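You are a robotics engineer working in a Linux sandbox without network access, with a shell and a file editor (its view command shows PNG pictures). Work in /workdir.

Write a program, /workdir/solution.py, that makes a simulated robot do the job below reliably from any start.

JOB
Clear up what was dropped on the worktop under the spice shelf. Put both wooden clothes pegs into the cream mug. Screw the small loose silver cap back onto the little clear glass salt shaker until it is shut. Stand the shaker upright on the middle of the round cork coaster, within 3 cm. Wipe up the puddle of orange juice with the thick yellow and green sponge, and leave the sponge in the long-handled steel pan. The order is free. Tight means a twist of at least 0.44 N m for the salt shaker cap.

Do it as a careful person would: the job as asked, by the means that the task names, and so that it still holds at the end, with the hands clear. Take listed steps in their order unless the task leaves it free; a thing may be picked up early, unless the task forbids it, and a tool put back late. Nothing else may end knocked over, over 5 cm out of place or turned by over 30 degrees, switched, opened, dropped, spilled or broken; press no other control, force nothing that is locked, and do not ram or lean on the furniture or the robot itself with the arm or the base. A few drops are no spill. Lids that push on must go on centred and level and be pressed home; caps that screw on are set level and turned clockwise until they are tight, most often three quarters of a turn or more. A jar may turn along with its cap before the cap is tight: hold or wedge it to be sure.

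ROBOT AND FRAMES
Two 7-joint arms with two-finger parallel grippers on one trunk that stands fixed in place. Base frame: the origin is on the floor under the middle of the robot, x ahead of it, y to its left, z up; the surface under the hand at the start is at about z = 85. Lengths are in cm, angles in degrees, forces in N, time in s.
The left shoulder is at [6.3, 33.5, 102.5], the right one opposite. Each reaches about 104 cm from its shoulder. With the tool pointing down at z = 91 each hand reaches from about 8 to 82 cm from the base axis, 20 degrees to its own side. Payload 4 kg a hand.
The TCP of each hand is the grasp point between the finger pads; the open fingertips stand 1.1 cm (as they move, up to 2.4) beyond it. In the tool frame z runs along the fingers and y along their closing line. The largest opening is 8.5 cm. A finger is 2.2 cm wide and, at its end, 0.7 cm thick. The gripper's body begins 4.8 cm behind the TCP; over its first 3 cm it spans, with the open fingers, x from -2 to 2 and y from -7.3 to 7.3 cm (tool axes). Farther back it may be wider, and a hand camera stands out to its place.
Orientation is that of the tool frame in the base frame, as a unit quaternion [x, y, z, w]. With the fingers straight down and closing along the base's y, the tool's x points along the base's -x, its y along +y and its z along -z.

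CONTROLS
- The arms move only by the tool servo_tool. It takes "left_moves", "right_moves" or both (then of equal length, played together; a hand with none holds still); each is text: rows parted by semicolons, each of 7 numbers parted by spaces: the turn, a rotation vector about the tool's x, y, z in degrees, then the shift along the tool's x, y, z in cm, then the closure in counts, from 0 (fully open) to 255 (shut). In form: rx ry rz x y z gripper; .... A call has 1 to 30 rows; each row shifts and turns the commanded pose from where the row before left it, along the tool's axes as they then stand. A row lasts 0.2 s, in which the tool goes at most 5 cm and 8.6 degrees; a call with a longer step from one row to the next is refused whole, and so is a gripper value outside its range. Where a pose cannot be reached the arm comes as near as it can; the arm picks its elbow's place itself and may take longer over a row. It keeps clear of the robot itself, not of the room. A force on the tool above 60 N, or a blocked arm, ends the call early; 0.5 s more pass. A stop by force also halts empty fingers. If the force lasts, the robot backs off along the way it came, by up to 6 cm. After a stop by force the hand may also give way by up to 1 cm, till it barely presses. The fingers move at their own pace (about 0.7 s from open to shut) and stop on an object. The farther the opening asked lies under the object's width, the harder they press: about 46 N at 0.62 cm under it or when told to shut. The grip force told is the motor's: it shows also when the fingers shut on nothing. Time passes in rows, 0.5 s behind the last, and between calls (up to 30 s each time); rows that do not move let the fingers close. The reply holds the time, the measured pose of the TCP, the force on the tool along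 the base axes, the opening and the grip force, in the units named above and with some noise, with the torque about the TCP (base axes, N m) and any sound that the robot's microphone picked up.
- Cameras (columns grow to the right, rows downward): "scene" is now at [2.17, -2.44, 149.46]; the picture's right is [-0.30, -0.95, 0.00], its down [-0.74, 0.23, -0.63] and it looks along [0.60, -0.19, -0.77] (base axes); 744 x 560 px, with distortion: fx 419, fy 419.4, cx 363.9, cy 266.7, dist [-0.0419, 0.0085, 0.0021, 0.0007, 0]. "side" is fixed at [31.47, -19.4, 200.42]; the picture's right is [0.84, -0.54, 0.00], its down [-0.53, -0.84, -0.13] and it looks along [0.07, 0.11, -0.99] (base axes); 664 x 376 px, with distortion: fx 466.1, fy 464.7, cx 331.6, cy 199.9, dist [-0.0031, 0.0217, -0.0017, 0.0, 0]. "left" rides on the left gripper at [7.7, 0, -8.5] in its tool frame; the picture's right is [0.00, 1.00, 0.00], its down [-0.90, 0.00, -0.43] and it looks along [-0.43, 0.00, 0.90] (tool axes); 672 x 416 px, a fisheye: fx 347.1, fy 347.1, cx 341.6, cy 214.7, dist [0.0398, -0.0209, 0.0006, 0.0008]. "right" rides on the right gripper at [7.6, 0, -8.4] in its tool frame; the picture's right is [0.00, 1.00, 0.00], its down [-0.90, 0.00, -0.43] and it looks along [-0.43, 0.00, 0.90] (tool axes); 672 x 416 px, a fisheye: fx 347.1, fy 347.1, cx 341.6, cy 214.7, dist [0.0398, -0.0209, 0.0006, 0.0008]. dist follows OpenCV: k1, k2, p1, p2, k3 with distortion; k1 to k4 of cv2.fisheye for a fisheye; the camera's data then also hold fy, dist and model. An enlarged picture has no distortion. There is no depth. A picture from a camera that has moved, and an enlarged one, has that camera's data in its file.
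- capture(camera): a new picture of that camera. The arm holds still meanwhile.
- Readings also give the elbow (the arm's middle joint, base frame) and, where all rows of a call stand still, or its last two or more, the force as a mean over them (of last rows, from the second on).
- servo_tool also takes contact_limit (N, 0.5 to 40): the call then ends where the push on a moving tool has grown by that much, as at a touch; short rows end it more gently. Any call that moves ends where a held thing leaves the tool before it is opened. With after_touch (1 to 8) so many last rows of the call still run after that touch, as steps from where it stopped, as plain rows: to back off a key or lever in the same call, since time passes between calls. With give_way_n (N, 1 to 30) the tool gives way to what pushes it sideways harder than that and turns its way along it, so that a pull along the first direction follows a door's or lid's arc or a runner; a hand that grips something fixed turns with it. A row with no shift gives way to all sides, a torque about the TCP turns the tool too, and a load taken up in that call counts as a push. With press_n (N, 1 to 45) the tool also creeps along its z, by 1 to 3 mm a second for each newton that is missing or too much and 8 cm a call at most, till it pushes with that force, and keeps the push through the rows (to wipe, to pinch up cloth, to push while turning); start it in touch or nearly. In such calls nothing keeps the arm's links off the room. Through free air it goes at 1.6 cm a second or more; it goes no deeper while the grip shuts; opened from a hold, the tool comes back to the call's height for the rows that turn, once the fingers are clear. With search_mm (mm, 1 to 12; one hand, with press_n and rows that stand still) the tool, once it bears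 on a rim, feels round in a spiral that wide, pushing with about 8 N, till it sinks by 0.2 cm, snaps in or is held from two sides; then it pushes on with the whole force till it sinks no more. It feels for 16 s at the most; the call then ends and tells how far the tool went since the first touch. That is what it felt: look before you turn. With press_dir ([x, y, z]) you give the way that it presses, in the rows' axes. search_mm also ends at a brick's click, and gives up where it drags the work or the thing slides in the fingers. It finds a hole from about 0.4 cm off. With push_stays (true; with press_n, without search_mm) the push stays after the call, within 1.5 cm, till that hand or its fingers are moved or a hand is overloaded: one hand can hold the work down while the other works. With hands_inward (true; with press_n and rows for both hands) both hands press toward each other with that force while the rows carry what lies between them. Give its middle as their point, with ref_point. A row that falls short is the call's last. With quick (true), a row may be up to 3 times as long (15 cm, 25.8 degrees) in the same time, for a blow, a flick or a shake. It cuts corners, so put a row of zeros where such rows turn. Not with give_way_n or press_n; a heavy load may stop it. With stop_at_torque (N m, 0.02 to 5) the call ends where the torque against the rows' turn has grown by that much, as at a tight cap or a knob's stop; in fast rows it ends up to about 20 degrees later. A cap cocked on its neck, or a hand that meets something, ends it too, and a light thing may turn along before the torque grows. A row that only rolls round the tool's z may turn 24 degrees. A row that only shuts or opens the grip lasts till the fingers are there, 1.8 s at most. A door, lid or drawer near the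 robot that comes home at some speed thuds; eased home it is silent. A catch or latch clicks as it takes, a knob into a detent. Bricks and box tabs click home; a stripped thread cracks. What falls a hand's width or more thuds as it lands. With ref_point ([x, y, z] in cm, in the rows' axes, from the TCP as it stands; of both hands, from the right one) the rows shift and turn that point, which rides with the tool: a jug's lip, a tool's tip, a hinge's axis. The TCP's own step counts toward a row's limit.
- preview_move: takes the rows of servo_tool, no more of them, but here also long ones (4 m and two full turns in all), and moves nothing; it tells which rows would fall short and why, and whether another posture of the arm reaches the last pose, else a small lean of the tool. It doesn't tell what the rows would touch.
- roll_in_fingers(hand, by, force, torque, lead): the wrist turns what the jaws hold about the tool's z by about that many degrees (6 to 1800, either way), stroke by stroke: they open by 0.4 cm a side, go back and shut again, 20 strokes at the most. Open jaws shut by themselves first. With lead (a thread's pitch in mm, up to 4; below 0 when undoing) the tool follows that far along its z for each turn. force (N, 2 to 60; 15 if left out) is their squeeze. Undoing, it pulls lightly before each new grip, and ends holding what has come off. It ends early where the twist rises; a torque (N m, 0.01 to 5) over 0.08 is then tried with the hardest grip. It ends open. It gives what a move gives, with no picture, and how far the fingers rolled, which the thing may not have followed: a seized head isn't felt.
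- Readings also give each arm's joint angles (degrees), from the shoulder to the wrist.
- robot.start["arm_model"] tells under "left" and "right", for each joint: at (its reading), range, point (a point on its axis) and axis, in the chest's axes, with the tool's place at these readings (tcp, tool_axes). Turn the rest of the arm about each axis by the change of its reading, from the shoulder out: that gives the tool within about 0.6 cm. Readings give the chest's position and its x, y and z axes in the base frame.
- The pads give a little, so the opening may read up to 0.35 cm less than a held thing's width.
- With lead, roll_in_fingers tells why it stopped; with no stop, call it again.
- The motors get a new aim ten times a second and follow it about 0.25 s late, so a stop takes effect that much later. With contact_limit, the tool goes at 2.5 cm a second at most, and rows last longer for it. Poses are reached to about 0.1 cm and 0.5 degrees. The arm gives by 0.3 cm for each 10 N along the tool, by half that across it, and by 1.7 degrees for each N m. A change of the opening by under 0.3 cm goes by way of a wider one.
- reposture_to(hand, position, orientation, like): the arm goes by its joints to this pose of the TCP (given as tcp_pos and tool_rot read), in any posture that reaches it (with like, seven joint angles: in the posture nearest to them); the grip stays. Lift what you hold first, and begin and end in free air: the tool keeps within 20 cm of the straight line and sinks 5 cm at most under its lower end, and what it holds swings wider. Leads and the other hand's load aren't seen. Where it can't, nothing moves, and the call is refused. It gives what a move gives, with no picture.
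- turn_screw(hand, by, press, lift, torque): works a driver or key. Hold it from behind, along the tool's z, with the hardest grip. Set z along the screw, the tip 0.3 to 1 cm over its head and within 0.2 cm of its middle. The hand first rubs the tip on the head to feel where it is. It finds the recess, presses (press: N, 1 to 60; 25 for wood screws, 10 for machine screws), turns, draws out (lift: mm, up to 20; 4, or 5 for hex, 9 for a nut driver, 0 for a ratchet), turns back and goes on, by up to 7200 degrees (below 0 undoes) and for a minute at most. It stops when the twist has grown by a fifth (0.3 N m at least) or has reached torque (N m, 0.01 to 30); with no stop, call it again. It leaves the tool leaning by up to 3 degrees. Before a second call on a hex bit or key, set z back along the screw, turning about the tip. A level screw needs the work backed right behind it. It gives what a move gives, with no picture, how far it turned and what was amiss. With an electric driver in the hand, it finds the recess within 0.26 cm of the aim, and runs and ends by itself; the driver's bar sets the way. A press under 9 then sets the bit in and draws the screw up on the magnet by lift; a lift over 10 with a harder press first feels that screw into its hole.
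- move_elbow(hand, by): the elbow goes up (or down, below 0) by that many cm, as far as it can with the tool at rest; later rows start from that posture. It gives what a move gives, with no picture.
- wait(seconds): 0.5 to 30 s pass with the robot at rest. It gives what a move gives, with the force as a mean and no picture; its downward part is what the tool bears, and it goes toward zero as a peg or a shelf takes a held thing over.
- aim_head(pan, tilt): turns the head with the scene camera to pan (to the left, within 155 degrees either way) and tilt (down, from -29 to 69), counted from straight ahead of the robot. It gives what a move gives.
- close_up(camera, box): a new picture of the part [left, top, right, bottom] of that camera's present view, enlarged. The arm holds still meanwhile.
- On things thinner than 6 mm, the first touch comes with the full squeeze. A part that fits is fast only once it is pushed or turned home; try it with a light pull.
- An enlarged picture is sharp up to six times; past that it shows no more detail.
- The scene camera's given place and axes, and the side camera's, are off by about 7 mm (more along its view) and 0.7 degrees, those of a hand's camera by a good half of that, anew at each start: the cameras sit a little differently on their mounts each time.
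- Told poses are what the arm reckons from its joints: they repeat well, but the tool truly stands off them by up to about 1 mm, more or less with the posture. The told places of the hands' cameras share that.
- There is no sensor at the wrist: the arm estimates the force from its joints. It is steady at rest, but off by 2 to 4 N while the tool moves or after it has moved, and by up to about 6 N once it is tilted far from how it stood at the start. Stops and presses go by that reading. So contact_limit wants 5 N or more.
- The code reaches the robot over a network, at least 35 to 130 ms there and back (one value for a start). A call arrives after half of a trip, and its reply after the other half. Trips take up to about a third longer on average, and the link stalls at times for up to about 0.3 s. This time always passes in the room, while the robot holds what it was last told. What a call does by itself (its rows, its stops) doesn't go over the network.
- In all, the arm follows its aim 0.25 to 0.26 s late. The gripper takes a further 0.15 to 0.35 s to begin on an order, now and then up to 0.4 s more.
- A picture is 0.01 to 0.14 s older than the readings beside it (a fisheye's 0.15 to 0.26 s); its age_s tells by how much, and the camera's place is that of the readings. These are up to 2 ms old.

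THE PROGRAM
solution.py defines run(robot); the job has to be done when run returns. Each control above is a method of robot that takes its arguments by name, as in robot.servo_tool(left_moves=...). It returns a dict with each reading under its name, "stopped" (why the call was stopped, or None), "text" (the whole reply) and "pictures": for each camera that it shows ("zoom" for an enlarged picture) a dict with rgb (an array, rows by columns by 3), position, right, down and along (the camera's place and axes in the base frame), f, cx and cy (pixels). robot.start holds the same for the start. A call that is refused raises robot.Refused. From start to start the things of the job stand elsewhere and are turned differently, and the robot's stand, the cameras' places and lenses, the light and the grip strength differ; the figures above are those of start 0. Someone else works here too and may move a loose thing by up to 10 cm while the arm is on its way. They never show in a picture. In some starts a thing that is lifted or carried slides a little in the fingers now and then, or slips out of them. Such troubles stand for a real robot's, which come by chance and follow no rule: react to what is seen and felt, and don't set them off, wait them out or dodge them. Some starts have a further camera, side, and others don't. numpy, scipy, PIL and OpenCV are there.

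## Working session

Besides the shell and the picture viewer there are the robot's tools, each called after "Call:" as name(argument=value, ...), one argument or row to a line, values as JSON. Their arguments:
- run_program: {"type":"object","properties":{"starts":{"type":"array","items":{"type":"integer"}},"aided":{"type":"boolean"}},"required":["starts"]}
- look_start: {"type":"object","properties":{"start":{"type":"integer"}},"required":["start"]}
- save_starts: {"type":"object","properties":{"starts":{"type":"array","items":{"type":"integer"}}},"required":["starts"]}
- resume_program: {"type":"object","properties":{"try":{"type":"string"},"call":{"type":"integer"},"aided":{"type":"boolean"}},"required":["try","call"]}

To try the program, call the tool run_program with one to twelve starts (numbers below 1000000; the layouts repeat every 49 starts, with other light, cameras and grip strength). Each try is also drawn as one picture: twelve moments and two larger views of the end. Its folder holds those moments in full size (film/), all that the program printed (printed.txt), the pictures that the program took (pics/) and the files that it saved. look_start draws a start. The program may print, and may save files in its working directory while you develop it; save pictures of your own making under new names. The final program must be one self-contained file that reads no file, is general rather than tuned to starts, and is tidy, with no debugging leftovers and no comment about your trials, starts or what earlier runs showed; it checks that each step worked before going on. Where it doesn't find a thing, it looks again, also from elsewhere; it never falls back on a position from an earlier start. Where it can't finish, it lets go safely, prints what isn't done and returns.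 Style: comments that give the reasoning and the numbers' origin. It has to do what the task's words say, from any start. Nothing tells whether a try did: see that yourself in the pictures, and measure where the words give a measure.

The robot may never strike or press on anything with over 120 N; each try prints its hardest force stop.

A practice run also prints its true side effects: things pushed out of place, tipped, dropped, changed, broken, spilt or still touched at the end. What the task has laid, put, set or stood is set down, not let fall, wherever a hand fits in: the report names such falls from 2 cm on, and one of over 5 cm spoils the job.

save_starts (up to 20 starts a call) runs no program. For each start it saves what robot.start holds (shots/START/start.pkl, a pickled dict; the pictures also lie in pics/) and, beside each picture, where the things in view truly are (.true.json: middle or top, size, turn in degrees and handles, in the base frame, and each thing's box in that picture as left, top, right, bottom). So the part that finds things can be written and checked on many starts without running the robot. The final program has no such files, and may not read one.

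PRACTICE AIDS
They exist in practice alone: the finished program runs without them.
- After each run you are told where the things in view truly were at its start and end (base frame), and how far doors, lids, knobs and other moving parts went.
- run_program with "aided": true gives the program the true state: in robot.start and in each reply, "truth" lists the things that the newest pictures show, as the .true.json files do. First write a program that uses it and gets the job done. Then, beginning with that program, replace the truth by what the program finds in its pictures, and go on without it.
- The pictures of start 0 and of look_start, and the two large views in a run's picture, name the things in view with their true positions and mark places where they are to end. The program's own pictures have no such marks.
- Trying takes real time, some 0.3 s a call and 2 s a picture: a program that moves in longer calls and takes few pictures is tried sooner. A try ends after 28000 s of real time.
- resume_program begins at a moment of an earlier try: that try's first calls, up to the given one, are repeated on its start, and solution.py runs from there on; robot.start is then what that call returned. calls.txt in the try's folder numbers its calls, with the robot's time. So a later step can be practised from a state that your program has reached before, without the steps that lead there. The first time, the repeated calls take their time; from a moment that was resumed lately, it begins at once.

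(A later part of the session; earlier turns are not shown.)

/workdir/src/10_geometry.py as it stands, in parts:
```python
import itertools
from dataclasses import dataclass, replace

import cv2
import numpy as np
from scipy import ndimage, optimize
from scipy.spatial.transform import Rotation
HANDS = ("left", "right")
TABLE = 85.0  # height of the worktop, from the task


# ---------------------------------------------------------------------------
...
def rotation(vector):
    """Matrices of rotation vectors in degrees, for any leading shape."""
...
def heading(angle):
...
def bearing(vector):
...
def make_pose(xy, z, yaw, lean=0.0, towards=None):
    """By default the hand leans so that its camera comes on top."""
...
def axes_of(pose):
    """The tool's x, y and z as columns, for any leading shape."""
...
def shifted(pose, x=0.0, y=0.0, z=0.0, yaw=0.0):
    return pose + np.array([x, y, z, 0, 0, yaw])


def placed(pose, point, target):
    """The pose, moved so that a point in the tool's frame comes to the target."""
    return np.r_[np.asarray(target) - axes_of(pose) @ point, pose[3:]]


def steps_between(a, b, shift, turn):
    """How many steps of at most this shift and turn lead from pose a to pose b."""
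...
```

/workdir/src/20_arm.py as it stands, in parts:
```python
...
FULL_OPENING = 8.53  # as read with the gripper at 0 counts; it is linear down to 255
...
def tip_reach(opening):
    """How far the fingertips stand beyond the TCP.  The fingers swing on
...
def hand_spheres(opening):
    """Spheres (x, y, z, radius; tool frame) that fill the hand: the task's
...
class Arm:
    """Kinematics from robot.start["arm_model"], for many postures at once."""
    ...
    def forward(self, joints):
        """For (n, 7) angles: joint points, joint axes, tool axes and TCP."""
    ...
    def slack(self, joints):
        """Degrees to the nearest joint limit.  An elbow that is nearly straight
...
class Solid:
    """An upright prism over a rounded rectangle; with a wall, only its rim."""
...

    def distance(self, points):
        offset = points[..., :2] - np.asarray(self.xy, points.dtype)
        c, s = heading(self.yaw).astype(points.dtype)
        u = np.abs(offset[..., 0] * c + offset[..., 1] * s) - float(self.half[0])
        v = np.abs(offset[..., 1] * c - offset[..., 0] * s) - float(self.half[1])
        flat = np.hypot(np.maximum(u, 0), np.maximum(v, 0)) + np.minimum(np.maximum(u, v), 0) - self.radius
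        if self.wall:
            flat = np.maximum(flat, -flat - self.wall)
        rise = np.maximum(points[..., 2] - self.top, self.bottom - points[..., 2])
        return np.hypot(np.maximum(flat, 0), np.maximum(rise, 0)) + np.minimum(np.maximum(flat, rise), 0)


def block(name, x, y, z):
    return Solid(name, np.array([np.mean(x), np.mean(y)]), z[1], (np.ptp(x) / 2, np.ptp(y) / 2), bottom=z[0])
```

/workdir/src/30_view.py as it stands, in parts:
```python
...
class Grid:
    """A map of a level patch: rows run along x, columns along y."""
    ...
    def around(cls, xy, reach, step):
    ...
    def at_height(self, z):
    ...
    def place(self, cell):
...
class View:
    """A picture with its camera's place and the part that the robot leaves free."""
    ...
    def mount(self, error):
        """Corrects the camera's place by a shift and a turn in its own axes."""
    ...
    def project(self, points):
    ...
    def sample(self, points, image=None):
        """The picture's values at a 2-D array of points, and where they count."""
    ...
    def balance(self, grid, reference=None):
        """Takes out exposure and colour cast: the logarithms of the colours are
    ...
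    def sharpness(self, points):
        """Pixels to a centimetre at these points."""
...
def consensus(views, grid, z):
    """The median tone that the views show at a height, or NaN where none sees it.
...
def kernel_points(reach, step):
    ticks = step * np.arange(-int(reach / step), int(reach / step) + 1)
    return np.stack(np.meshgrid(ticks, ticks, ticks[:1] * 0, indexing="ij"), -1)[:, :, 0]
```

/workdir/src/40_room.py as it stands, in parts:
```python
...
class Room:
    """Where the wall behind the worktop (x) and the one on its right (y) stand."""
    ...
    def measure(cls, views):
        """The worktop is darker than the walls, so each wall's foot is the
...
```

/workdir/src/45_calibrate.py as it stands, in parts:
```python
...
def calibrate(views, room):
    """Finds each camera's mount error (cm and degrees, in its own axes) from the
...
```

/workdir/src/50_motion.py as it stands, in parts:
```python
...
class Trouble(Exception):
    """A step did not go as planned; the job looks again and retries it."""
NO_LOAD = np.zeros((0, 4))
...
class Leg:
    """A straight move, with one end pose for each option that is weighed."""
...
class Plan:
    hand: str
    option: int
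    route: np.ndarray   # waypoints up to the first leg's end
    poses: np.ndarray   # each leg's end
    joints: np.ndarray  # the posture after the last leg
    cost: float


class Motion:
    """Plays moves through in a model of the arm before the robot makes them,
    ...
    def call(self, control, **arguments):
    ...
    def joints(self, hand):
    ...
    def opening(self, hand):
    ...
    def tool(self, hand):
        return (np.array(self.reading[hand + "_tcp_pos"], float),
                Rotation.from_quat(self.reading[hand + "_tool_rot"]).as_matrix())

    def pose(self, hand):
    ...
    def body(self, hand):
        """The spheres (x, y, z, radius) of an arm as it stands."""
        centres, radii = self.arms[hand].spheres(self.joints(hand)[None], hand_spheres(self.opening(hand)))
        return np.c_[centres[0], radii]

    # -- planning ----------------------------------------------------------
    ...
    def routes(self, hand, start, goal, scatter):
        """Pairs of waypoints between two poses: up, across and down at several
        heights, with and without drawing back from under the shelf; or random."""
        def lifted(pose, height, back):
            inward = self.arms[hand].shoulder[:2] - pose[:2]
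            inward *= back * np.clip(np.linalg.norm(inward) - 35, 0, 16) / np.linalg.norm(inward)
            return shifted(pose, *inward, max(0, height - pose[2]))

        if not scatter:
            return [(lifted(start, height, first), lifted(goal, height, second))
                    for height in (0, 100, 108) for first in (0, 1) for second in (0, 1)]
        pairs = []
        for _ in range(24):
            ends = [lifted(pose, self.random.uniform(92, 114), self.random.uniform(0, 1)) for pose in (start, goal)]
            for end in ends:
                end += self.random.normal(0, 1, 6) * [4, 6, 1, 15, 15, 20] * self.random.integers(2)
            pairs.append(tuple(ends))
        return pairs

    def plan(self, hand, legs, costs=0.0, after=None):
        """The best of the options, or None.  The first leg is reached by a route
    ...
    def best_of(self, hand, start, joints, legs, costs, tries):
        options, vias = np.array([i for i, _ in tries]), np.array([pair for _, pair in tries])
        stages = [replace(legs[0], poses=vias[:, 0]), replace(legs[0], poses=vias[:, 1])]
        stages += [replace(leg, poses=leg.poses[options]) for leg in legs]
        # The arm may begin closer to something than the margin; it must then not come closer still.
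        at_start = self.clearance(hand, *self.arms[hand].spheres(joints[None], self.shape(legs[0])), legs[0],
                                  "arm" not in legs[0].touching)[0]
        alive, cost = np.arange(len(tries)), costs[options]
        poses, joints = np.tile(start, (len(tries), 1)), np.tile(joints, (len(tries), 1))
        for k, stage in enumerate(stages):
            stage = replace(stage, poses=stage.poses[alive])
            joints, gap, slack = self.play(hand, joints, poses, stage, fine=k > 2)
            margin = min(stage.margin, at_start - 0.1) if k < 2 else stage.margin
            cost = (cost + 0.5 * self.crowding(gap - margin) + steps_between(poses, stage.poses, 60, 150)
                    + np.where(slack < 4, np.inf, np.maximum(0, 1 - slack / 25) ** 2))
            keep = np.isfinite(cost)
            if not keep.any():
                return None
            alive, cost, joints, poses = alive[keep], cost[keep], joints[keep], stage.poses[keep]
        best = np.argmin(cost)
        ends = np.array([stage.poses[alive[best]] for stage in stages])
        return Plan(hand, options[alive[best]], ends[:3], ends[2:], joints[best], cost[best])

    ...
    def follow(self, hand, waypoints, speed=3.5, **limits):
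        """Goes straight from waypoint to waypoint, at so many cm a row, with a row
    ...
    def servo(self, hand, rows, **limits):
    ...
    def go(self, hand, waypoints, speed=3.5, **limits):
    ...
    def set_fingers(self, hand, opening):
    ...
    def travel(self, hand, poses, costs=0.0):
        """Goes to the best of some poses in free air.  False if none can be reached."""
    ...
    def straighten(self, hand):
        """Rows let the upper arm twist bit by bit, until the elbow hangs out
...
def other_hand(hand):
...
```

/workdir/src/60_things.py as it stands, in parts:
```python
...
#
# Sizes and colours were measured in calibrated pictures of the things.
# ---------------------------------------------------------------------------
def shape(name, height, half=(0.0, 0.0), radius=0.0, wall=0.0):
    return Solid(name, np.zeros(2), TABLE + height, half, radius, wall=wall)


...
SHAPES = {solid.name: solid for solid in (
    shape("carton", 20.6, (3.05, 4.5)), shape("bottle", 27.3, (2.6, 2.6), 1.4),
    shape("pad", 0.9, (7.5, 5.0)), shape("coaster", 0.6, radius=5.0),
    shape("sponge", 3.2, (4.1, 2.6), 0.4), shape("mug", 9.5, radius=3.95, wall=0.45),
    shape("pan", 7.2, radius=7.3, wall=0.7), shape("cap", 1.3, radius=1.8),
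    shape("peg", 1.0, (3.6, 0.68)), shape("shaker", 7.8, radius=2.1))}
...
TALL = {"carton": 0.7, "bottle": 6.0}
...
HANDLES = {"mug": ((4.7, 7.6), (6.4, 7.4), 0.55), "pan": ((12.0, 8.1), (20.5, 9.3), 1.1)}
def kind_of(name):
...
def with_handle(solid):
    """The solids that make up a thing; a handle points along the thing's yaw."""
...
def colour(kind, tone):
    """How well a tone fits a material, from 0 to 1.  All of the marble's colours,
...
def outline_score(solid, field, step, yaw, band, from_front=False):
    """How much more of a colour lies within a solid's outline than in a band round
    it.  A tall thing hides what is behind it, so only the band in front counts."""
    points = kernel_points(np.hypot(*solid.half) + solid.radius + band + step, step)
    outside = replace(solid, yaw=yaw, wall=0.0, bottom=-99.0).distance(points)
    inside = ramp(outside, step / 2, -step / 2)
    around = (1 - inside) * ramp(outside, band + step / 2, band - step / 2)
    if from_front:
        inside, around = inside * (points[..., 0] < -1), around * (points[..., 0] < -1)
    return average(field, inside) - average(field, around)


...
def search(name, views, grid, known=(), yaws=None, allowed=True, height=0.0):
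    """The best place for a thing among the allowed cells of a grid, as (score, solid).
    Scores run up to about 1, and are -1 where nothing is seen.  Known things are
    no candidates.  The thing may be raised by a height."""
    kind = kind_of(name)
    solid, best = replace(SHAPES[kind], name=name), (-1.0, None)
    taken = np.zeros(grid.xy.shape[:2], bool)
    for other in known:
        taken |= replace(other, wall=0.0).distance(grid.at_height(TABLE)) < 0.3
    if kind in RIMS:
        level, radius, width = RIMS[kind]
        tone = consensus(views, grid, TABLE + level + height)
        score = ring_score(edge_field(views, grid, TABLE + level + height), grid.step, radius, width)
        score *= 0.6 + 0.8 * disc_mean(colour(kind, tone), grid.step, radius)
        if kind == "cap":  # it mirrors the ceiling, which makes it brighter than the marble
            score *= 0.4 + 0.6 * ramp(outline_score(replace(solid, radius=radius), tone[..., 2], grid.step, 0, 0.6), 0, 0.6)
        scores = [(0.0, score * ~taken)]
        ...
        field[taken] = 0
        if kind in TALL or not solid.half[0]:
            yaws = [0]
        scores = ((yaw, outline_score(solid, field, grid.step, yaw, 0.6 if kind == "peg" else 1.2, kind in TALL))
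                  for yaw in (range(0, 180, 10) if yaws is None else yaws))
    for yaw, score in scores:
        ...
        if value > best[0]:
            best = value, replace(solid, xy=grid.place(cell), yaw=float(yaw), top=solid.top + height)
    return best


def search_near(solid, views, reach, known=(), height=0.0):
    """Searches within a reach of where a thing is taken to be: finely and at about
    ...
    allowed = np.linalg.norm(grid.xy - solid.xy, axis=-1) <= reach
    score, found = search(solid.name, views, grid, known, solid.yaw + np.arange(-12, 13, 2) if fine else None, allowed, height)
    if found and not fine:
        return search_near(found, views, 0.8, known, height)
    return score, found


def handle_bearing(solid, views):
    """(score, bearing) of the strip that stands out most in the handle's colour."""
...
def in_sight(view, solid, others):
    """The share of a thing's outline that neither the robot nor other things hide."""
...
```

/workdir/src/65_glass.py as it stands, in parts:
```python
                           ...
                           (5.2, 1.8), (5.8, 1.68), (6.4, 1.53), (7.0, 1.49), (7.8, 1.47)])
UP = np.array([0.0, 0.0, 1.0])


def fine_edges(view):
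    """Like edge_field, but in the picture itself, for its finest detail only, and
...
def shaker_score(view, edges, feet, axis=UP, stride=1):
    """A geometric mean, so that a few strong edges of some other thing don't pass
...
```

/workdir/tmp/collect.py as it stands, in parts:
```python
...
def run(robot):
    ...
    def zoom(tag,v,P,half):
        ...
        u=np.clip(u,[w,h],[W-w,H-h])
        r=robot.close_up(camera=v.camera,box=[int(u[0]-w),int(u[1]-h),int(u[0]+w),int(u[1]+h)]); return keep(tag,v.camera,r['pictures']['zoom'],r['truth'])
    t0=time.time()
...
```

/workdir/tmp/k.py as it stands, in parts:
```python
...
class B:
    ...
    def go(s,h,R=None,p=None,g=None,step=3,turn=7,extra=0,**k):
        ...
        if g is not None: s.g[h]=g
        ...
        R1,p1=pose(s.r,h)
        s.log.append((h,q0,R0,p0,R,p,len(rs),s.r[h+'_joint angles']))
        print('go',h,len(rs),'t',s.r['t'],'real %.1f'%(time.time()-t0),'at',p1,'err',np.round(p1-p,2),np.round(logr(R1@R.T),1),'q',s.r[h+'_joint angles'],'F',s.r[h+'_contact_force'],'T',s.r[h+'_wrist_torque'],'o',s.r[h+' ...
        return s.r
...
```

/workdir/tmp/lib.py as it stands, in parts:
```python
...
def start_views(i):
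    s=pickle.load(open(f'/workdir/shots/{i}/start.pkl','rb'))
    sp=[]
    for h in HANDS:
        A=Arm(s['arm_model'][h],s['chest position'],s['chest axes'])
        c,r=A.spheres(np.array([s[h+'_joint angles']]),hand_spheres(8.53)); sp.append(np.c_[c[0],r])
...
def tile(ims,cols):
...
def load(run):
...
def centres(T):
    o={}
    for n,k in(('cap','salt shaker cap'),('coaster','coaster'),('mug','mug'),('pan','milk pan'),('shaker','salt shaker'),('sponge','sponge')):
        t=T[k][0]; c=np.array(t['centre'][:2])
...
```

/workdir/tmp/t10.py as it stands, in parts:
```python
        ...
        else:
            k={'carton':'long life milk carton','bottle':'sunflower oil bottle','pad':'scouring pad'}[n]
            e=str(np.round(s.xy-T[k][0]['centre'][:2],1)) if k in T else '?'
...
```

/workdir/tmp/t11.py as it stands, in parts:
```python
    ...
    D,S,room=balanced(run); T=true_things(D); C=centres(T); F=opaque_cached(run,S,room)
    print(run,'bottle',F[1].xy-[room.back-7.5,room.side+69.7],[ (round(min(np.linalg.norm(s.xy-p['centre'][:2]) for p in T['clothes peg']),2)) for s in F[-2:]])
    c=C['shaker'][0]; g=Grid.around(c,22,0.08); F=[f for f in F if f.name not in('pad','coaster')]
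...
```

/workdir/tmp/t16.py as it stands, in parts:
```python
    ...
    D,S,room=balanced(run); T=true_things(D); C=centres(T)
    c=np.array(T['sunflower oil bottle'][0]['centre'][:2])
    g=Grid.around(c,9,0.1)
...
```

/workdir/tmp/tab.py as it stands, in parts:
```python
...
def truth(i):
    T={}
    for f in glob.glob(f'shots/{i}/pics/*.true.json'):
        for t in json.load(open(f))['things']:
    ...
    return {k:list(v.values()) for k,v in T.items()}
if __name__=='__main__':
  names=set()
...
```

```bash
cd /workdir && python3 - <<'EOF'
import pickle,numpy as np
D=pickle.load(open('runs/011_start0/data.pkl','rb'))
for d in D[3:6]: print(d['tag'],{k:(v if k!='rgb' else v.shape) for k,v in d['pic'].items()})
EOF
python3 - <<'EOF'
s=open('/workdir/src/20_arm.py').read()
old=s[s.index("    def distance(self, points):"):s.index("def block(")]
new='''    def beside(self, points):
        """Signed distance from the outline, as seen from above."""
        offset = points[..., :2] - np.asarray(self.xy, points.dtype)
        c, s = heading(self.yaw).astype(points.dtype)
        u = np.abs(offset[..., 0] * c + offset[..., 1] * s) - float(self.half[0])
        v = np.abs(offset[..., 1] * c - offset[..., 0] * s) - float(self.half[1])
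        return np.hypot(np.maximum(u, 0), np.maximum(v, 0)) + np.minimum(np.maximum(u, v), 0) - self.radius

    def distance(self, points):
        flat = self.beside(points)
        if self.wall:
            flat = np.maximum(flat, -flat - self.wall)
        rise = np.maximum(points[..., 2] - float(self.top), float(self.bottom) - points[..., 2])
        return np.hypot(np.maximum(flat, 0), np.maximum(rise, 0)) + np.minimum(np.maximum(flat, rise), 0)

    def at(self, xy, bottom):
        return replace(self, xy=np.asarray(xy, float), bottom=bottom, top=self.top - self.bottom + bottom)

    def filling(self):
        """Spheres (x, y, z, radius) that fill the solid."""
        extent = np.r_[np.add(self.half, self.radius), (self.top - self.bottom) / 2]
        size = extent.min()
        ticks = [np.linspace(-span, span, int(np.ceil(1.4 * span / size)) + 1) for span in extent - size]
        centres = np.array(list(itertools.product(*ticks))) @ rotation([0, 0, -self.yaw])
        centres += np.r_[self.xy, (self.top + self.bottom) / 2]
        centres = centres[self.beside(centres) < 0.2 - size]
        return np.c_[centres, np.full(len(centres), size)]


'''
s=s.replace(old,new)
open('/workdir/src/20_arm.py','w').write(s)

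s=open('/workdir/src/60_things.py').read()
s=s.replace("return Solid(name, np.zeros(2), TABLE + height, half, radius, wall=wall)","return Solid(name, np.zeros(2), TABLE + height, half, radius, wall=wall, bottom=TABLE)")
s=s.replace("outside = replace(solid, yaw=yaw, wall=0.0, bottom=-99.0).distance(points)","outside = replace(solid, yaw=yaw).beside(points)")
s=s.replace("taken |= replace(other, wall=0.0).distance(grid.at_height(TABLE)) < 0.3","taken |= other.beside(grid.xy) < 0.3")
s=s.replace("best = value, replace(solid, xy=grid.place(cell), yaw=float(yaw), top=solid.top + height)","best = value, replace(solid, yaw=float(yaw)).at(grid.place(cell), TABLE + height)")
s=s.replace("def search_near(solid, views, reach, known=(), height=0.0):","def search_near(solid, views, reach, known=()):")
s=s.replace('''    score, found = search(solid.name, views, grid, known, solid.yaw + np.arange(-12, 13, 2) if fine else None, allowed, height)
    if found and not fine:
        return search_near(found, views, 0.8, known, height)
''','''    yaws = solid.yaw + np.arange(-12, 13, 2) if fine else None
    score, found = search(solid.name, views, grid, known, yaws, allowed, solid.bottom - TABLE)
    if found and not fine:
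        return search_near(found, views, 0.8, known)
''')
s+='''

def wet_cells(views, grid, known):
    """Where juice lies.  Single cells of its colour are grain."""
    wet = colour("juice", consensus(views, grid, TABLE)) > 0.5
    for solid in known:
        wet &= solid.beside(grid.xy) > 0.5
    return ndimage.binary_opening(wet, np.ones((2, 2)))
'''
open('/workdir/src/60_things.py','w').write(s)

s=open('/workdir/src/30_view.py').read()
s=s.replace('''np.meshgrid(ticks, ticks, ticks[:1] * 0, indexing="ij"), -1)[:, :, 0]''','''np.meshgrid(ticks, ticks, indexing="ij"), -1)''')
open('/workdir/src/30_view.py','w').write(s)

s=open('/workdir/src/65_glass.py').read()
s=s.replace("UP = np.array([0.0, 0.0, 1.0])\n","")
s+='''

def shaker_near(solid, views, reach, known=()):
    """Like search_near, for the open shaker in enlarged pictures."""
    edges = [fine_edges(view) for view in views]
    best, xy = -1.0, solid.xy
    for span, step in ((reach, 0.1), (0.12, 0.03)):
        feet = Grid.around(xy, span, step).at_height(solid.bottom).reshape(-1, 3)
        for other in known:
            feet = feet[other.beside(feet) > 1.5]
        if not len(feet):
            return -1.0, None
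        # A third of the outline is enough to weed out most places.
        for stride in (3, 1):
            score = np.mean([shaker_score(*pair, feet, UP, stride) for pair in zip(views, edges)], 0)
            feet, best = feet[np.argsort(-score)[:300]], score.max()
        xy = feet[0, :2]
    return best, solid.at(xy, solid.bottom)
'''
open('/workdir/src/65_glass.py','w').write(s)

s=open('/workdir/src/10_geometry.py').read()
s=s.replace("import itertools\n","import itertools\nfrom collections import Counter\nfrom contextlib import contextmanager\n")
s=s.replace("from dataclasses import dataclass, replace\n","from dataclasses import dataclass, replace\nfrom functools import partial\n")
s=s.replace("TABLE = 85.0  # height of the worktop, from the task\n","TABLE = 85.0  # height of the worktop, from the task\nUP = np.array([0.0, 0.0, 1.0])\n")
s=s.replace('''    return pose + np.array([x, y, z, 0, 0, yaw])
''','''    return pose + np.array([x, y, z, 0, 0, yaw])


def backed(pose, distance):
    """The pose, drawn back along its fingers; for any leading shape."""
    back = axes_of(pose)[..., 2] * distance
    return pose - np.concatenate([back, np.zeros_like(back)], -1)
''')
s=s.replace("from scipy import ndimage, optimize","from scipy import ndimage")
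open('/workdir/src/10_geometry.py','w').write(s)

s=open('/workdir/src/50_motion.py').read()
s=s.replace('''        """The spheres (x, y, z, radius) of an arm as it stands."""
        centres, radii = self.arms[hand].spheres(self.joints(hand)[None], hand_spheres(self.opening(hand)))
        return np.c_[centres[0], radii]
''','''        """The spheres (x, y, z, radius) of an arm as it stands, with its load."""
        spheres = np.vstack([hand_spheres(self.opening(hand)), self.load[hand]])
        centres, radii = self.arms[hand].spheres(self.joints(hand)[None], spheres)
        return np.c_[centres[0], radii]

    @contextmanager
    def supposing(self, plan, opening):
        """Lets the other hand plan as if this plan had been carried out."""
        reading = self.reading
        self.reading = {**reading, plan.hand + "_joint angles": plan.joints, plan.hand + "_opening": opening}
        try:
            yield
        finally:
            self.reading = reading
''')
s=s.replace("[4, 6, 1, 15, 15, 20]","[4, 6, 0, 15, 15, 20]")
open('/workdir/src/50_motion.py','w').write(s)
EOF
cat > src/70_eyes.py <<'EOF'


# ---------------------------------------------------------------------------
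# Keeping track of the things
# ---------------------------------------------------------------------------

# The least score that counts as seen: about half way between the thing's own and
# the best that marble, shadows and the other things reach.
LEAST_SCORE = {"carton": 0.5, "bottle": 0.6, "pad": 0.4, "coaster": 0.4, "sponge": 0.4, "mug": 0.62,
               "pan": 0.25, "cap": 0.45, "peg": 0.26, "shaker": 0.2}
MOVED = 11.0        # someone may move a thing by 10 cm
PAN_FLOOR = TABLE + 0.6
SHUT_HEIGHT = 8.2   # of the shaker with its cap screwed home


class Eyes:
    """Takes the pictures, and knows where the room, the things and the juice are."""

    def __init__(self, motion):
        self.motion = motion
        self.mounts, self.marble, self.scene = {}, None, None
        self.things = {}               # what stands free, by name
        self.juice = np.zeros((0, 2))  # the wet places
        self.puddle = None             # where the juice was first seen
        self.capped = False            # whether the cap sits on the shaker
        self.wary = True               # whether unknown things may stand anywhere
        self.surveys = 0
        self.first_views = [self.view_of(camera, motion.robot.start["pictures"][camera])
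                            for camera in ("scene",) + HANDS]
        self.room = Room.measure(self.first_views)
        motion.solids = self.solids

    def solids(self):
        solids = self.room.solids() + [part for solid in self.things.values() for part in with_handle(solid)]
        if self.wary:  # nothing is taller than the mug, but for the groceries along the wall
            solids += [block("anything", (self.room.front, self.room.back), (-200, 200), (0, TABLE + 10.5)),
                       block("groceries", (self.room.back - 13, self.room.back), (-200, 200), (0, TABLE + 28))]
        return solids

    def thing(self, name):
        if name not in self.things:
            raise Trouble(f"the {name} has not been found")
        return self.things[name]

    # -- pictures ----------------------------------------------------------

    def view_of(self, camera, picture):
        view = View(camera, picture, np.vstack([self.motion.body(hand) for hand in HANDS]) + [0, 0, 0, 0.4])
        if self.mounts:
            view.mount(self.mounts[camera])
            view.balance(self.room.grid(0.5), self.marble)
        return view

    def look(self, camera):
        return self.view_of(camera, self.motion.call("capture", camera=camera)["pictures"][camera])

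    def zoom(self, view, point, half_width):
        """An enlarged picture round a point, from a camera that still stands as in the view."""
        size = np.array(view.rgb.shape[1::-1])
        half = size * min(half_width * view.sharpness(point) / size[0], 0.5)
        centre = np.clip(view.project(point), half, size - half)
        reply = self.motion.call("close_up", camera=view.camera, box=np.r_[centre - half, centre + half].astype(int).tolist())
        return self.view_of(view.camera, reply["pictures"]["zoom"])

    def park(self, hand):
        """Takes a hand up and aside, out of the other's way and the head's view."""
        rest = make_pose([43, 43], 112, 10) if hand == "left" else make_pose([41, max(-36, self.room.side + 18)], 113, 0)
        self.motion.straighten(hand)
        if not self.motion.travel(hand, [rest, shifted(rest, x=-8), shifted(rest, x=-8, z=6, yaw=30)], np.arange(3) * 3):
            return False
        self.motion.straighten(hand)
        return True

    def lookouts(self):
        """Takes each hand over its half of the worktop and yields its views.  Under
        the shelf it has to lean.  Each survey looks from a little elsewhere."""
        aside = (0, 5, -4)[self.surveys % 3]
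        for hand, lanes in (("right", (20, 44)), ("left", (78, 56))):
            for lane, order in zip(lanes, (1, -1)):
                for depth, lean in ((17, 0), (23, 20), (30, 40))[::order]:
                    poses = [make_pose([self.room.front + depth - back, self.room.side + lane + aside],
                                       108 + back / 2, 0, lean) for back in (0, 3, 6, 9, 12)]
                    if self.motion.travel(hand, poses, np.arange(5) * 3):
                        yield self.look(hand)
            self.park(hand)

    def look_at(self, xy):
        """A view of a place from above, by the nearer free hand that gets there."""
        for hand in HANDS if xy[1] > 0 else HANDS[::-1]:
            options = [(make_pose(xy - (3 + lean / 3) * heading(yaw), 103, yaw, lean), abs(yaw) / 60)
                       for yaw in range(-90, 91, 30) for lean in (20, 40)]
            if self.motion.travel(hand, *map(np.array, zip(*options))):
                return self.look(hand)
        return None

    # -- looking everything over -------------------------------------------

    def survey(self):
        """Finds all things anew, with both hands empty."""
        for hand in HANDS:
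            self.park(hand)
        self.wary = True
        if not self.mounts:
            sight = np.r_[self.room.front + 24, self.room.side + 45, TABLE] - self.first_views[0].position
            self.motion.call("aim_head", pan=bearing(sight), tilt=bearing([np.hypot(*sight[:2]), -sight[2]]))
        self.scene = self.look("scene")
        views = [self.zoom(self.scene, [self.room.front + depth, self.room.side + lane, TABLE + 2], 26)
                 for depth in (10, 27, 46) for lane in (22, 62)]
        views += list(self.lookouts())
        if not self.mounts:
            self.learn_cameras(views)
        shaker, self.things = self.things.get("shaker"), {}
        for name in list(SHAPES)[:-2] + ["peg 1", "peg 2"]:
            self.find(name, views)
            if name == "pan":
                self.find_juice(views)
        if self.capped:
            self.find_shut_shaker(views)
        else:
            hint = shaker or self.things.get("cap")
            self.find_open_shaker(hint.xy if hint else np.zeros(2))
        self.wary, self.surveys = False, self.surveys + 1

    def learn_cameras(self, views):
        """The start's hand pictures are turned the other way round, which helps to
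        tell a camera's shift from its turn."""
        self.mounts = calibrate(views + [self.scene] + self.first_views[1:], self.room)
        self.room = Room.measure(views)
        grid = self.room.grid(0.5)
        for view in views:
            view.balance(grid)
        self.marble = consensus(views, grid, TABLE)
        for view in views:
            view.balance(grid, self.marble)

    def lookalikes(self, name):
        """What could be mistaken for a thing.  Carton and bottle also colour
        the part of the map that lies behind them."""
        if kind_of(name) not in ("sponge", "cap", "peg", "shaker", "juice"):
            return []
        known = [replace(solid, xy=solid.xy + [10, 0], half=np.add(solid.half, [10, 1])) if solid.name in TALL else solid
                 for solid in self.things.values() if solid.name != name and (name != "sponge" or solid.name in TALL)]
        if name == "shaker":
            return [solid for solid in known if solid.top > TABLE + 1.1]
        if kind_of(name) == "peg" and len(self.juice):
            known.append(Solid("juice", self.juice.mean(0), TABLE, tuple(np.ptp(self.juice, axis=0) / 2)))
        return known

    def find(self, name, views):
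        known = self.lookalikes(name)
        score, solid = search(name, views, self.room.grid(0.2), known)
        if solid:
            score, solid = search_near(solid, views, 0.8, known)
        if score < LEAST_SCORE[kind_of(name)] or (name == "cap" and self.capped):
            return
        if name in HANDLES:
            solid.yaw = handle_bearing(solid, views)[1]
        self.things[name] = solid
        if name == "pan" and self.sponge_in_pan():
            self.things["sponge"] = self.things["sponge"].at(self.things["sponge"].xy, PAN_FLOOR)

    def sponge_in_pan(self):
        sponge, pan = self.things.get("sponge"), self.things.get("pan")
        return bool(sponge and pan and np.linalg.norm(sponge.xy - pan.xy) < 4)

    def find_juice(self, views):
        """At first the largest wet patch; after that all that is wet round it."""
        grid = self.room.grid(0.2) if self.puddle is None else Grid.around(self.puddle, 11, 0.15)
        wet = wet_cells(views, grid, self.lookalikes("juice"))
        if self.puddle is None:
            labels, _ = ndimage.label(wet)
            sizes = np.bincount(labels.ravel(), wet.ravel()) * grid.step ** 2
            if sizes.max() > 4:
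                self.puddle = grid.xy[labels == np.argmax(sizes)].mean(0)
                self.find_juice(views)
        else:
            self.juice = grid.xy[wet]

    def find_shut_shaker(self, views):
        """With its cap on, the shaker is found by the cap, on the worktop or the coaster."""
        found = []
        for foot in (TABLE, SHAPES["coaster"].top):
            raised = foot + SHUT_HEIGHT - SHAPES["cap"].top
            _, cap = search("cap", views, self.room.grid(0.2), self.lookalikes("shaker"), height=raised)
            if cap:
                found.append(self.seek(replace(SHAPES["shaker"], top=TABLE + SHUT_HEIGHT).at(cap.xy, foot), views, 0.8))
        merit, shaker = max(found, key=lambda pair: pair[0], default=(0, None))
        if merit >= 1:
            self.things["shaker"] = shaker

    def scan_for_shaker(self, view, hint, reach=200.0):
        """Candidates (score, solid) from enlarged parts of a view, the best first.
        The parts nearest to a hint are taken first, and a clear find ends the scan."""
        spots = hint + np.array(list(itertools.product(12.0 * np.arange(-6, 7), 17.0 * np.arange(-6, 7))))
        spots = spots[(np.abs(spots - hint).max(1) < reach + 7)
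                      & (block("", (self.room.front, self.room.back), (self.room.side, self.room.side + 90), (0, 1)).beside(spots) < 4)]
        found = []
        for xy in sorted(spots, key=lambda xy: np.linalg.norm(xy - hint)):
            point = np.r_[xy, TABLE + 4]
            # Enlarged six times, it takes 4 pixels a centimetre to show the glass.
            if view.sharpness(point) > (4 if view.camera == "scene" else 9) and view.sample(point[None, None])[1].all():
                found.append(shaker_near(SHAPES["shaker"].at(xy, TABLE), [self.zoom(view, point, 12)], 10.5,
                                         self.lookalikes("shaker")))
                if found[-1][0] > 0.3:
                    break
        return sorted((pair for pair in found if pair[0] > 0.12), key=lambda pair: -pair[0])

    def find_open_shaker(self, hint):
        """The head looks first, then the hands.  A hand confirms a candidate from nearby."""
        for view in itertools.chain([self.scene], self.lookouts()):
            for _, candidate in self.scan_for_shaker(view, hint)[:3]:
                closer = self.look_at(candidate.xy)
                merit, shaker = self.seek(candidate, [closer], 2.5) if closer else (0, None)
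                for hand in HANDS:
                    self.park(hand)
                if merit >= 1:
                    self.things["shaker"] = shaker
                    return

    # -- looking again -----------------------------------------------------

    def seek(self, solid, views, reach):
        """Looks for a thing near its place: (merit, solid); a merit of 1 or more is a find."""
        kind, known = kind_of(solid.name), self.lookalikes(solid.name)
        if kind == "shaker" and self.capped:
            score, cap = search_near(SHAPES["cap"].at(solid.xy, solid.top - 1.3), views, reach, known)
            return score / LEAST_SCORE["cap"], cap and solid.at(cap.xy, solid.bottom)
        if kind == "shaker" and reach > 3:
            score, found = (self.scan_for_shaker(views[0], solid.xy, reach) or [(0, None)])[0]
            return self.seek(found, views, 2.5) if score > LEAST_SCORE[kind] else (0, None)
        if kind == "shaker":
            point = np.r_[solid.xy, solid.bottom + 4]
            zooms = [self.zoom(view, point, 12 if view.camera == "scene" else 8) for view in views]
            score, found = shaker_near(solid, zooms, reach, known)
        else:
            score, found = search_near(solid, views, reach, known)
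        if found and kind in HANDLES:
            clear, angle = handle_bearing(found, views) if reach > 3 else (0, 0)
            found.yaw = angle if clear > 0.2 else solid.yaw
        return score / LEAST_SCORE[kind], found

    def showing(self, solid, views):
        """The views that show most of a thing, the sharpest first."""
        others = [other for other in self.things.values() if other.name != solid.name]
        views = [view for view in views if in_sight(view, solid, others) > 0.55
                 and (solid.name not in TALL or view.camera == "scene")]
        return sorted(views, key=lambda view: -view.sharpness(np.r_[solid.xy, solid.top]))

    def track(self, name, views, exact):
        """Whether a thing is still there or nearby; None if its place is hidden.
        Its place is renewed if it has moved, or if it is wanted exactly."""
        solid = self.things[name]
        clear = self.showing(solid, views)
        for view in clear:
            merit, found = self.seek(solid, [view], 1.2)
            if merit >= 1:
                if np.linalg.norm(found.xy - solid.xy) > 1.0:  # at the search's border, so not yet the peak
                    break
                if exact and view.camera != "scene":
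                    self.things[name] = found
                return True
        for view in views if clear or exact else ():
            merit, found = self.seek(solid, [view], MOVED)
            if merit >= 1.15 and self.showing(found, [view]):
                if np.linalg.norm(found.xy - solid.xy) > 1.5:
                    print(f"The {name} has moved by {np.linalg.norm(found.xy - solid.xy):.0f} cm.")
                self.things[name] = found
                return True
        return False if clear else None

    def check(self, hand=None, target=None):
        """Looks whether the things round a hand, or all, still stand where they did.
        The target must be seen; of the others only large ones can surely be missed."""
        self.scene = self.look("scene")
        views = [self.look(hand), self.scene] if hand else [self.scene]
        for name in sorted(self.things, key=lambda name: name != target):
            if hand and self.things[name].beside(self.motion.pose(hand)) > 25:
                continue
            there = self.track(name, views, name == target)
            if (name == target and not there) or (there is False and name in ("mug", "pan", "sponge")):
                raise Trouble(f"the {name} is not where it was")
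        return views
EOF
```

```text
park {'position': array([  2.16,  -2.44, 149.46]), 'right': array([-0.2996, -0.9541,  0.    ]), 'down': array([-0.7393,  0.2321, -0.6321]), 'along': array([ 0.6031, -0.1894, -0.7749]), 'f': 419.0, 'cx': 363.9, 'cy': 266.7, 'fy': 419.4, 'dist': array([-0.0419,  0.0085,  0.0021,  0.0007,  0.    ]), 'model': 'radial', 'age_s': 0.111, 'rgb': (560, 744, 3)}
scenezoom {'position': array([  2.17,  -2.44, 149.46]), 'right': array([-0.2996, -0.9541,  0.    ]), 'down': array([-0.7393,  0.2321, -0.6321]), 'along': array([ 0.6031, -0.1894, -0.7749]), 'f': 1068.2, 'cx': 68.8, 'cy': 137.0, 'age_s': 0.134, 'rgb': (564, 744, 3)}
scenezoom {'position': array([  2.17,  -2.44, 149.46]), 'right': array([-0.2996, -0.9541,  0.    ]), 'down': array([-0.7393,  0.2321, -0.6321]), 'along': array([ 0.6031, -0.1894, -0.7749]), 'f': 977.6, 'cx': 649.5, 'cy': -10.6, 'age_s': 0.114, 'rgb': (564, 744, 3)}
```

```bash
cd /workdir && cat > src/80_hands.py <<'EOF'


# ---------------------------------------------------------------------------
# Picking up and setting down
# ---------------------------------------------------------------------------

class NoWay(Trouble):
    """No safe move was found, and nothing has been disturbed; another step may make room."""


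@dataclass
class Hold:
    """A thing as it stands, and the pose in which a hand takes it."""
    solid: Solid
    pose: np.ndarray
    width: float

    @property
    def load(self):
        spheres = self.solid.filling()
        return np.c_[(spheres[:, :3] - self.pose[:3]) @ axes_of(self.pose), spheres[:, 3]]

    def level(self, xy, bottom, turns):
        """The poses that hold the thing as it stood, but at a new place and turned."""
        turn = rotation(np.outer(turns, UP))[:, :2, :2]
        return np.c_[xy + turn @ (self.pose[:2] - self.solid.xy), np.full(len(turn), self.pose[2] + bottom - self.solid.bottom),
                     turn @ self.pose[3:5], self.pose[5] + turns]


@dataclass
class Grip:
    """How the fingers take a kind of thing; all are openings in cm."""
    approach: tuple  # on the way in: the usual one, then one for tight places
    asked: float
    held: tuple      # the readings between which the thing is in the hand
    release: float


# A peg reads 1.3, or 0.85 where its tails are pinched.  The sponge is only squashed
# to 3.9, at which it pushes back with 6 N.  The pads give by up to 0.35.
GRIPS = {"peg": Grip((3.2, 2.3), 0.0, (0.5, 1.7), 2.5), "cap": Grip((5.4, 4.7), 0.0, (3.2, 3.9), 5.0),
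         "shaker": Grip((6.6, 5.4), 0.0, (3.3, 4.5), 5.6), "sponge": Grip((8.2, 7.2), 3.9, (3.5, 4.5), 8.2)}
TURNS = np.arange(0.0, 360, 15)
GUARD = 9  # N; a push that ends a careful move.  The reading's own error is up to 6.


def options(rows):
    """Columns of arrays from rows of values."""
    return [np.array(column, float) for column in zip(*rows)]


def peg_grips(peg):
    """(pose, hover, cost) rows.  A peg taken by its end, with the fingers leaning
    along it, can be lowered upright into the mug, where the hand doesn't fit."""
    for end, lean, inward, camera, steep in itertools.product((0, 180), (45, 30, 15, 0), (0, 1.3, 2.6), (0, 180), (0, 1)):
        towards = peg.yaw + end
        # The pad's lowest corner comes just over the worktop, so far from the end that the pad covers it.
        corner = [1.1 if camera else -1.1, 0, tip_reach(1.3)]
        spot = np.r_[peg.xy - (3.7 - 0.02 * lean - inward) * heading(towards), peg.bottom + 0.15]
        pose = placed(make_pose(peg.xy, 0, towards + camera, lean, towards), corner, spot)
        hover = shifted(backed(pose, 2.0 if steep else 6.0), z=6.0 if steep else 1.5)
        yield pose, hover, (45 - lean) / 45 + inward / 2 + 0.5 * steep + camera / 180


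def sponge_grips(sponge):
    """Across its width, with the pads' lowest corner 1.3 cm over its underside,
    so that they stay off the worktop in wiping."""
    for end, lean, camera in itertools.product((0, 180), (0, 15, 30, 45), (0, 180)):
        towards = sponge.yaw + end
        corner = [1.1 if camera else -1.1, 0, tip_reach(3.9)]
        spot = np.r_[sponge.xy - (1.1 - lean / 45) * heading(towards), sponge.bottom + 1.3 - lean / 150]
        pose = placed(make_pose(sponge.xy, 0, towards + camera, lean, towards), corner, spot)
        yield pose, shifted(backed(pose, 4.0), z=3.0 + (sponge.bottom > TABLE) * 3), lean / 45 + camera / 180 * (lean > 0)


def cap_grips(cap):
    """From straight above, since the wrist is to turn the cap about its own axis."""
    for yaw in TURNS:
        pose = make_pose(cap.xy, cap.bottom + CAP_GRIP, yaw)
        yield pose, shifted(pose, z=6.5), 0.0


def shaker_grips(shaker):
    """By the body, with the middle of the pads 4.6 cm over the foot."""
    for yaw, lean in itertools.product(TURNS, (0, 20, 40, 60)):
        pose = placed(make_pose(shaker.xy, 0, yaw, lean), [0, 0, 0.8], np.r_[shaker.xy, shaker.bottom + 4.6])
        yield pose, shifted(backed(pose, 7.0), z=2.0), abs(lean - 30) / 40


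CAP_GRIP = 2.55  # the TCP's height over the cap's lower edge, with the fingertips just short of that edge
GRIP_POSES = {"peg": peg_grips, "sponge": sponge_grips, "cap": cap_grips, "shaker": shaker_grips}


def favouring(costs, plan):
    """Costs that keep to an earlier plan's option unless another is clearly better."""
    return costs - 2.0 * (np.arange(len(costs)) == (plan.option if plan else -1))


class Hands:
    """Takes and sets down things, with a look before and a check after."""

    def __init__(self, motion, eyes):
        self.motion, self.eyes = motion, eyes
        self.holds = {}

    def approach(self, plan, replan, target):
        """Goes to a plan's first pose, looks, and plans anew, until the hand waits
        at the right place: the target may be moved while the arm is on its way."""
        hand = plan.hand
        for _ in range(5):
            self.carry(hand, plan.route)
            self.eyes.check(hand, target)
            plan = replan(plan)
            if plan is None:
                raise Trouble(f"the {hand} hand finds no way to the {target} any more")
            if steps_between(self.motion.pose(hand), plan.poses[0], 1.5, 15) < 1:
                self.carry(hand, plan.poses[0])
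                return plan
        raise Trouble(f"the {hand} hand does not settle at the {target}")

    def holding(self, hand):
        hold = self.holds[hand]
        low, high = GRIPS[kind_of(hold.solid.name)].held
        return low < self.motion.opening(hand) < high and self.motion.reading[hand + "_gripper_force"] > 1.5

    def carry(self, hand, waypoints, speed=3.0, **limits):
        """A move that must get to its end, with the load still in the hand."""
        stopped = self.motion.follow(hand, waypoints, speed, **limits)
        self.keep_hold(hand)
        if stopped:
            raise Trouble(f"the {hand} hand was stopped: {stopped}")

    def keep_hold(self, hand):
        if hand in self.holds and not self.holding(hand):
            raise Trouble(f"the {self.forget(hand).solid.name} is not in the {hand} hand")

    def forget(self, hand):
        self.motion.load[hand] = NO_LOAD
        return self.holds.pop(hand)

    def feel_to(self, hand, pose, slack, limit=GUARD):
        """Goes slowly to a pose; a touch may end the move so much before it."""
        stopped = self.motion.follow(hand, pose, 0.5, contact_limit=limit)
        self.keep_hold(hand)
        if np.linalg.norm(self.motion.pose(hand)[:3] - pose[:3]) > slack:
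            raise Trouble(f"the {hand} hand met something on its way in: {stopped}")

    # -- picking up --------------------------------------------------------

    def plan_pick(self, name, onward, hands=HANDS, earlier=None):
        """The grip that is best together with what is to follow, as (plan, opening).
        onward(plan, hold) gives the cost of the rest, which is infinite if it can't be done."""
        solid, grip = self.eyes.thing(name), GRIPS[kind_of(name)]
        poses, hovers, base_costs = options(GRIP_POSES[kind_of(name)](solid))
        touching, best = (name, "worktop", "pad", "coaster"), (np.inf, None)
        for opening in grip.approach:
            legs = [Leg(hovers, opening), Leg(poses, opening, touching=touching),
                    Leg(poses, grip.held[1], touching=touching), Leg(shifted(poses, z=1.5), grip.held[1], touching=touching)]
            for hand in hands:
                costs = favouring(base_costs, earlier)
                for _ in range(12):
                    plan = self.motion.plan(hand, legs, costs)
                    if plan is None or plan.cost + 2 > best[0]:
                        break
                    total = plan.cost + onward(plan, Hold(solid, plan.poses[1], grip.held[1]))
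                    if total < best[0]:
                        best = total, replace(plan, opening=opening)
                    costs[np.abs(poses - poses[plan.option]).max(1) < 0.01] = np.inf
                    if earlier and best[1]:
                        break
            if best[1]:
                break
        return best[1]

    def pick(self, name, onward, hands=HANDS):
        """Returns the hand that has taken the thing."""
        plan = self.plan_pick(name, onward, hands)
        if plan is None:
            raise NoWay(f"no hand has a way to take the {name}")
        hand, grip = plan.hand, GRIPS[kind_of(name)]
        self.motion.set_fingers(hand, plan.opening)
        plan = self.approach(plan, partial(self.plan_pick, name, onward, [hand]), name)
        if abs(self.motion.opening(hand) - plan.opening) > 0.3:
            self.motion.set_fingers(hand, plan.opening)
        self.feel_to(hand, plan.poses[1], 0.5)
        width = self.motion.set_fingers(hand, grip.asked)
        self.holds[hand] = Hold(self.eyes.things[name], self.motion.pose(hand), width)
        self.keep_hold(hand)
        del self.eyes.things[name]
        self.motion.load[hand] = self.holds[hand].load
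        self.carry(hand, plan.poses[-1], 1.0)
        return hand

    # -- setting down ------------------------------------------------------

    def plan_drop(self, hand, hold, ways, touching, after=None, earlier=None):
        """A plan over (pose, hover, retreat, cost) options of where to let go."""
        poses, hovers, retreats, costs = ways
        name, release = hold.solid.name, GRIPS[kind_of(hold.solid.name)].release
        touching = (name,) + touching
        legs = [Leg(hovers, hold.width, hold.load, (name, "worktop")), Leg(poses, hold.width, hold.load, touching),
                Leg(poses, release, touching=touching), Leg(retreats, release, touching=touching)]
        return self.motion.plan(hand, legs, favouring(costs, earlier), after)

    def onward(self, ways, touching):
        """For pick(): the cost of setting the thing down afterwards."""
        def cost(plan, hold):
            rest = self.plan_drop(plan.hand, hold, ways(hold), touching, after=plan)
            return rest.cost if rest else np.inf
        return cost

    def drop(self, hand, ways, touching, target, slack):
        """Sets the load down by the best of ways(hold), in or on a target that is
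        looked at on the way and again before the fingers open."""
        hold = self.holds[hand]

        def replan(earlier=None):
            return self.plan_drop(hand, hold, ways(hold), touching, earlier=earlier)

        for _ in range(3):
            plan = replan()
            if plan is None:
                raise Trouble(f"there is no way to set the {hold.solid.name} down")
            plan = self.approach(plan, replan, target)
            self.feel_to(hand, plan.poses[1], slack)
            if target is None or not self.eyes.has_left(target, hand):
                self.let_go(hand)
                self.carry(hand, plan.poses[-1], 2.0)
                return plan
            self.carry(hand, plan.poses[0], 2.0)
        raise Trouble(f"the {target} does not stay in its place")

    def let_go(self, hand):
        self.motion.set_fingers(hand, GRIPS[kind_of(self.forget(hand).solid.name)].release)

    @staticmethod
    def standing(xy, bottom, hold):
        """Ways to stand a thing at a place, as it stood before."""
        poses = hold.level(xy, bottom, TURNS)
        return poses, shifted(poses, z=1.6), shifted(backed(poses, 6.0), z=2.0), np.zeros(len(poses))

    def stand(self, hand, xy, bottom, target=None):
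        solid = self.holds[hand].solid
        self.drop(hand, partial(self.standing, xy, bottom), ("worktop", "coaster"), target, 1.2)
        self.eyes.things[solid.name] = solid.at(xy, bottom)
EOF
python3 - <<'EOF'
s=open('/workdir/src/50_motion.py').read()
s=s.replace('''    joints: np.ndarray  # the posture after the last leg
    cost: float
''','''    joints: np.ndarray  # the posture after the last leg
    opening: float      # of the fingers on the route
    cost: float
''')
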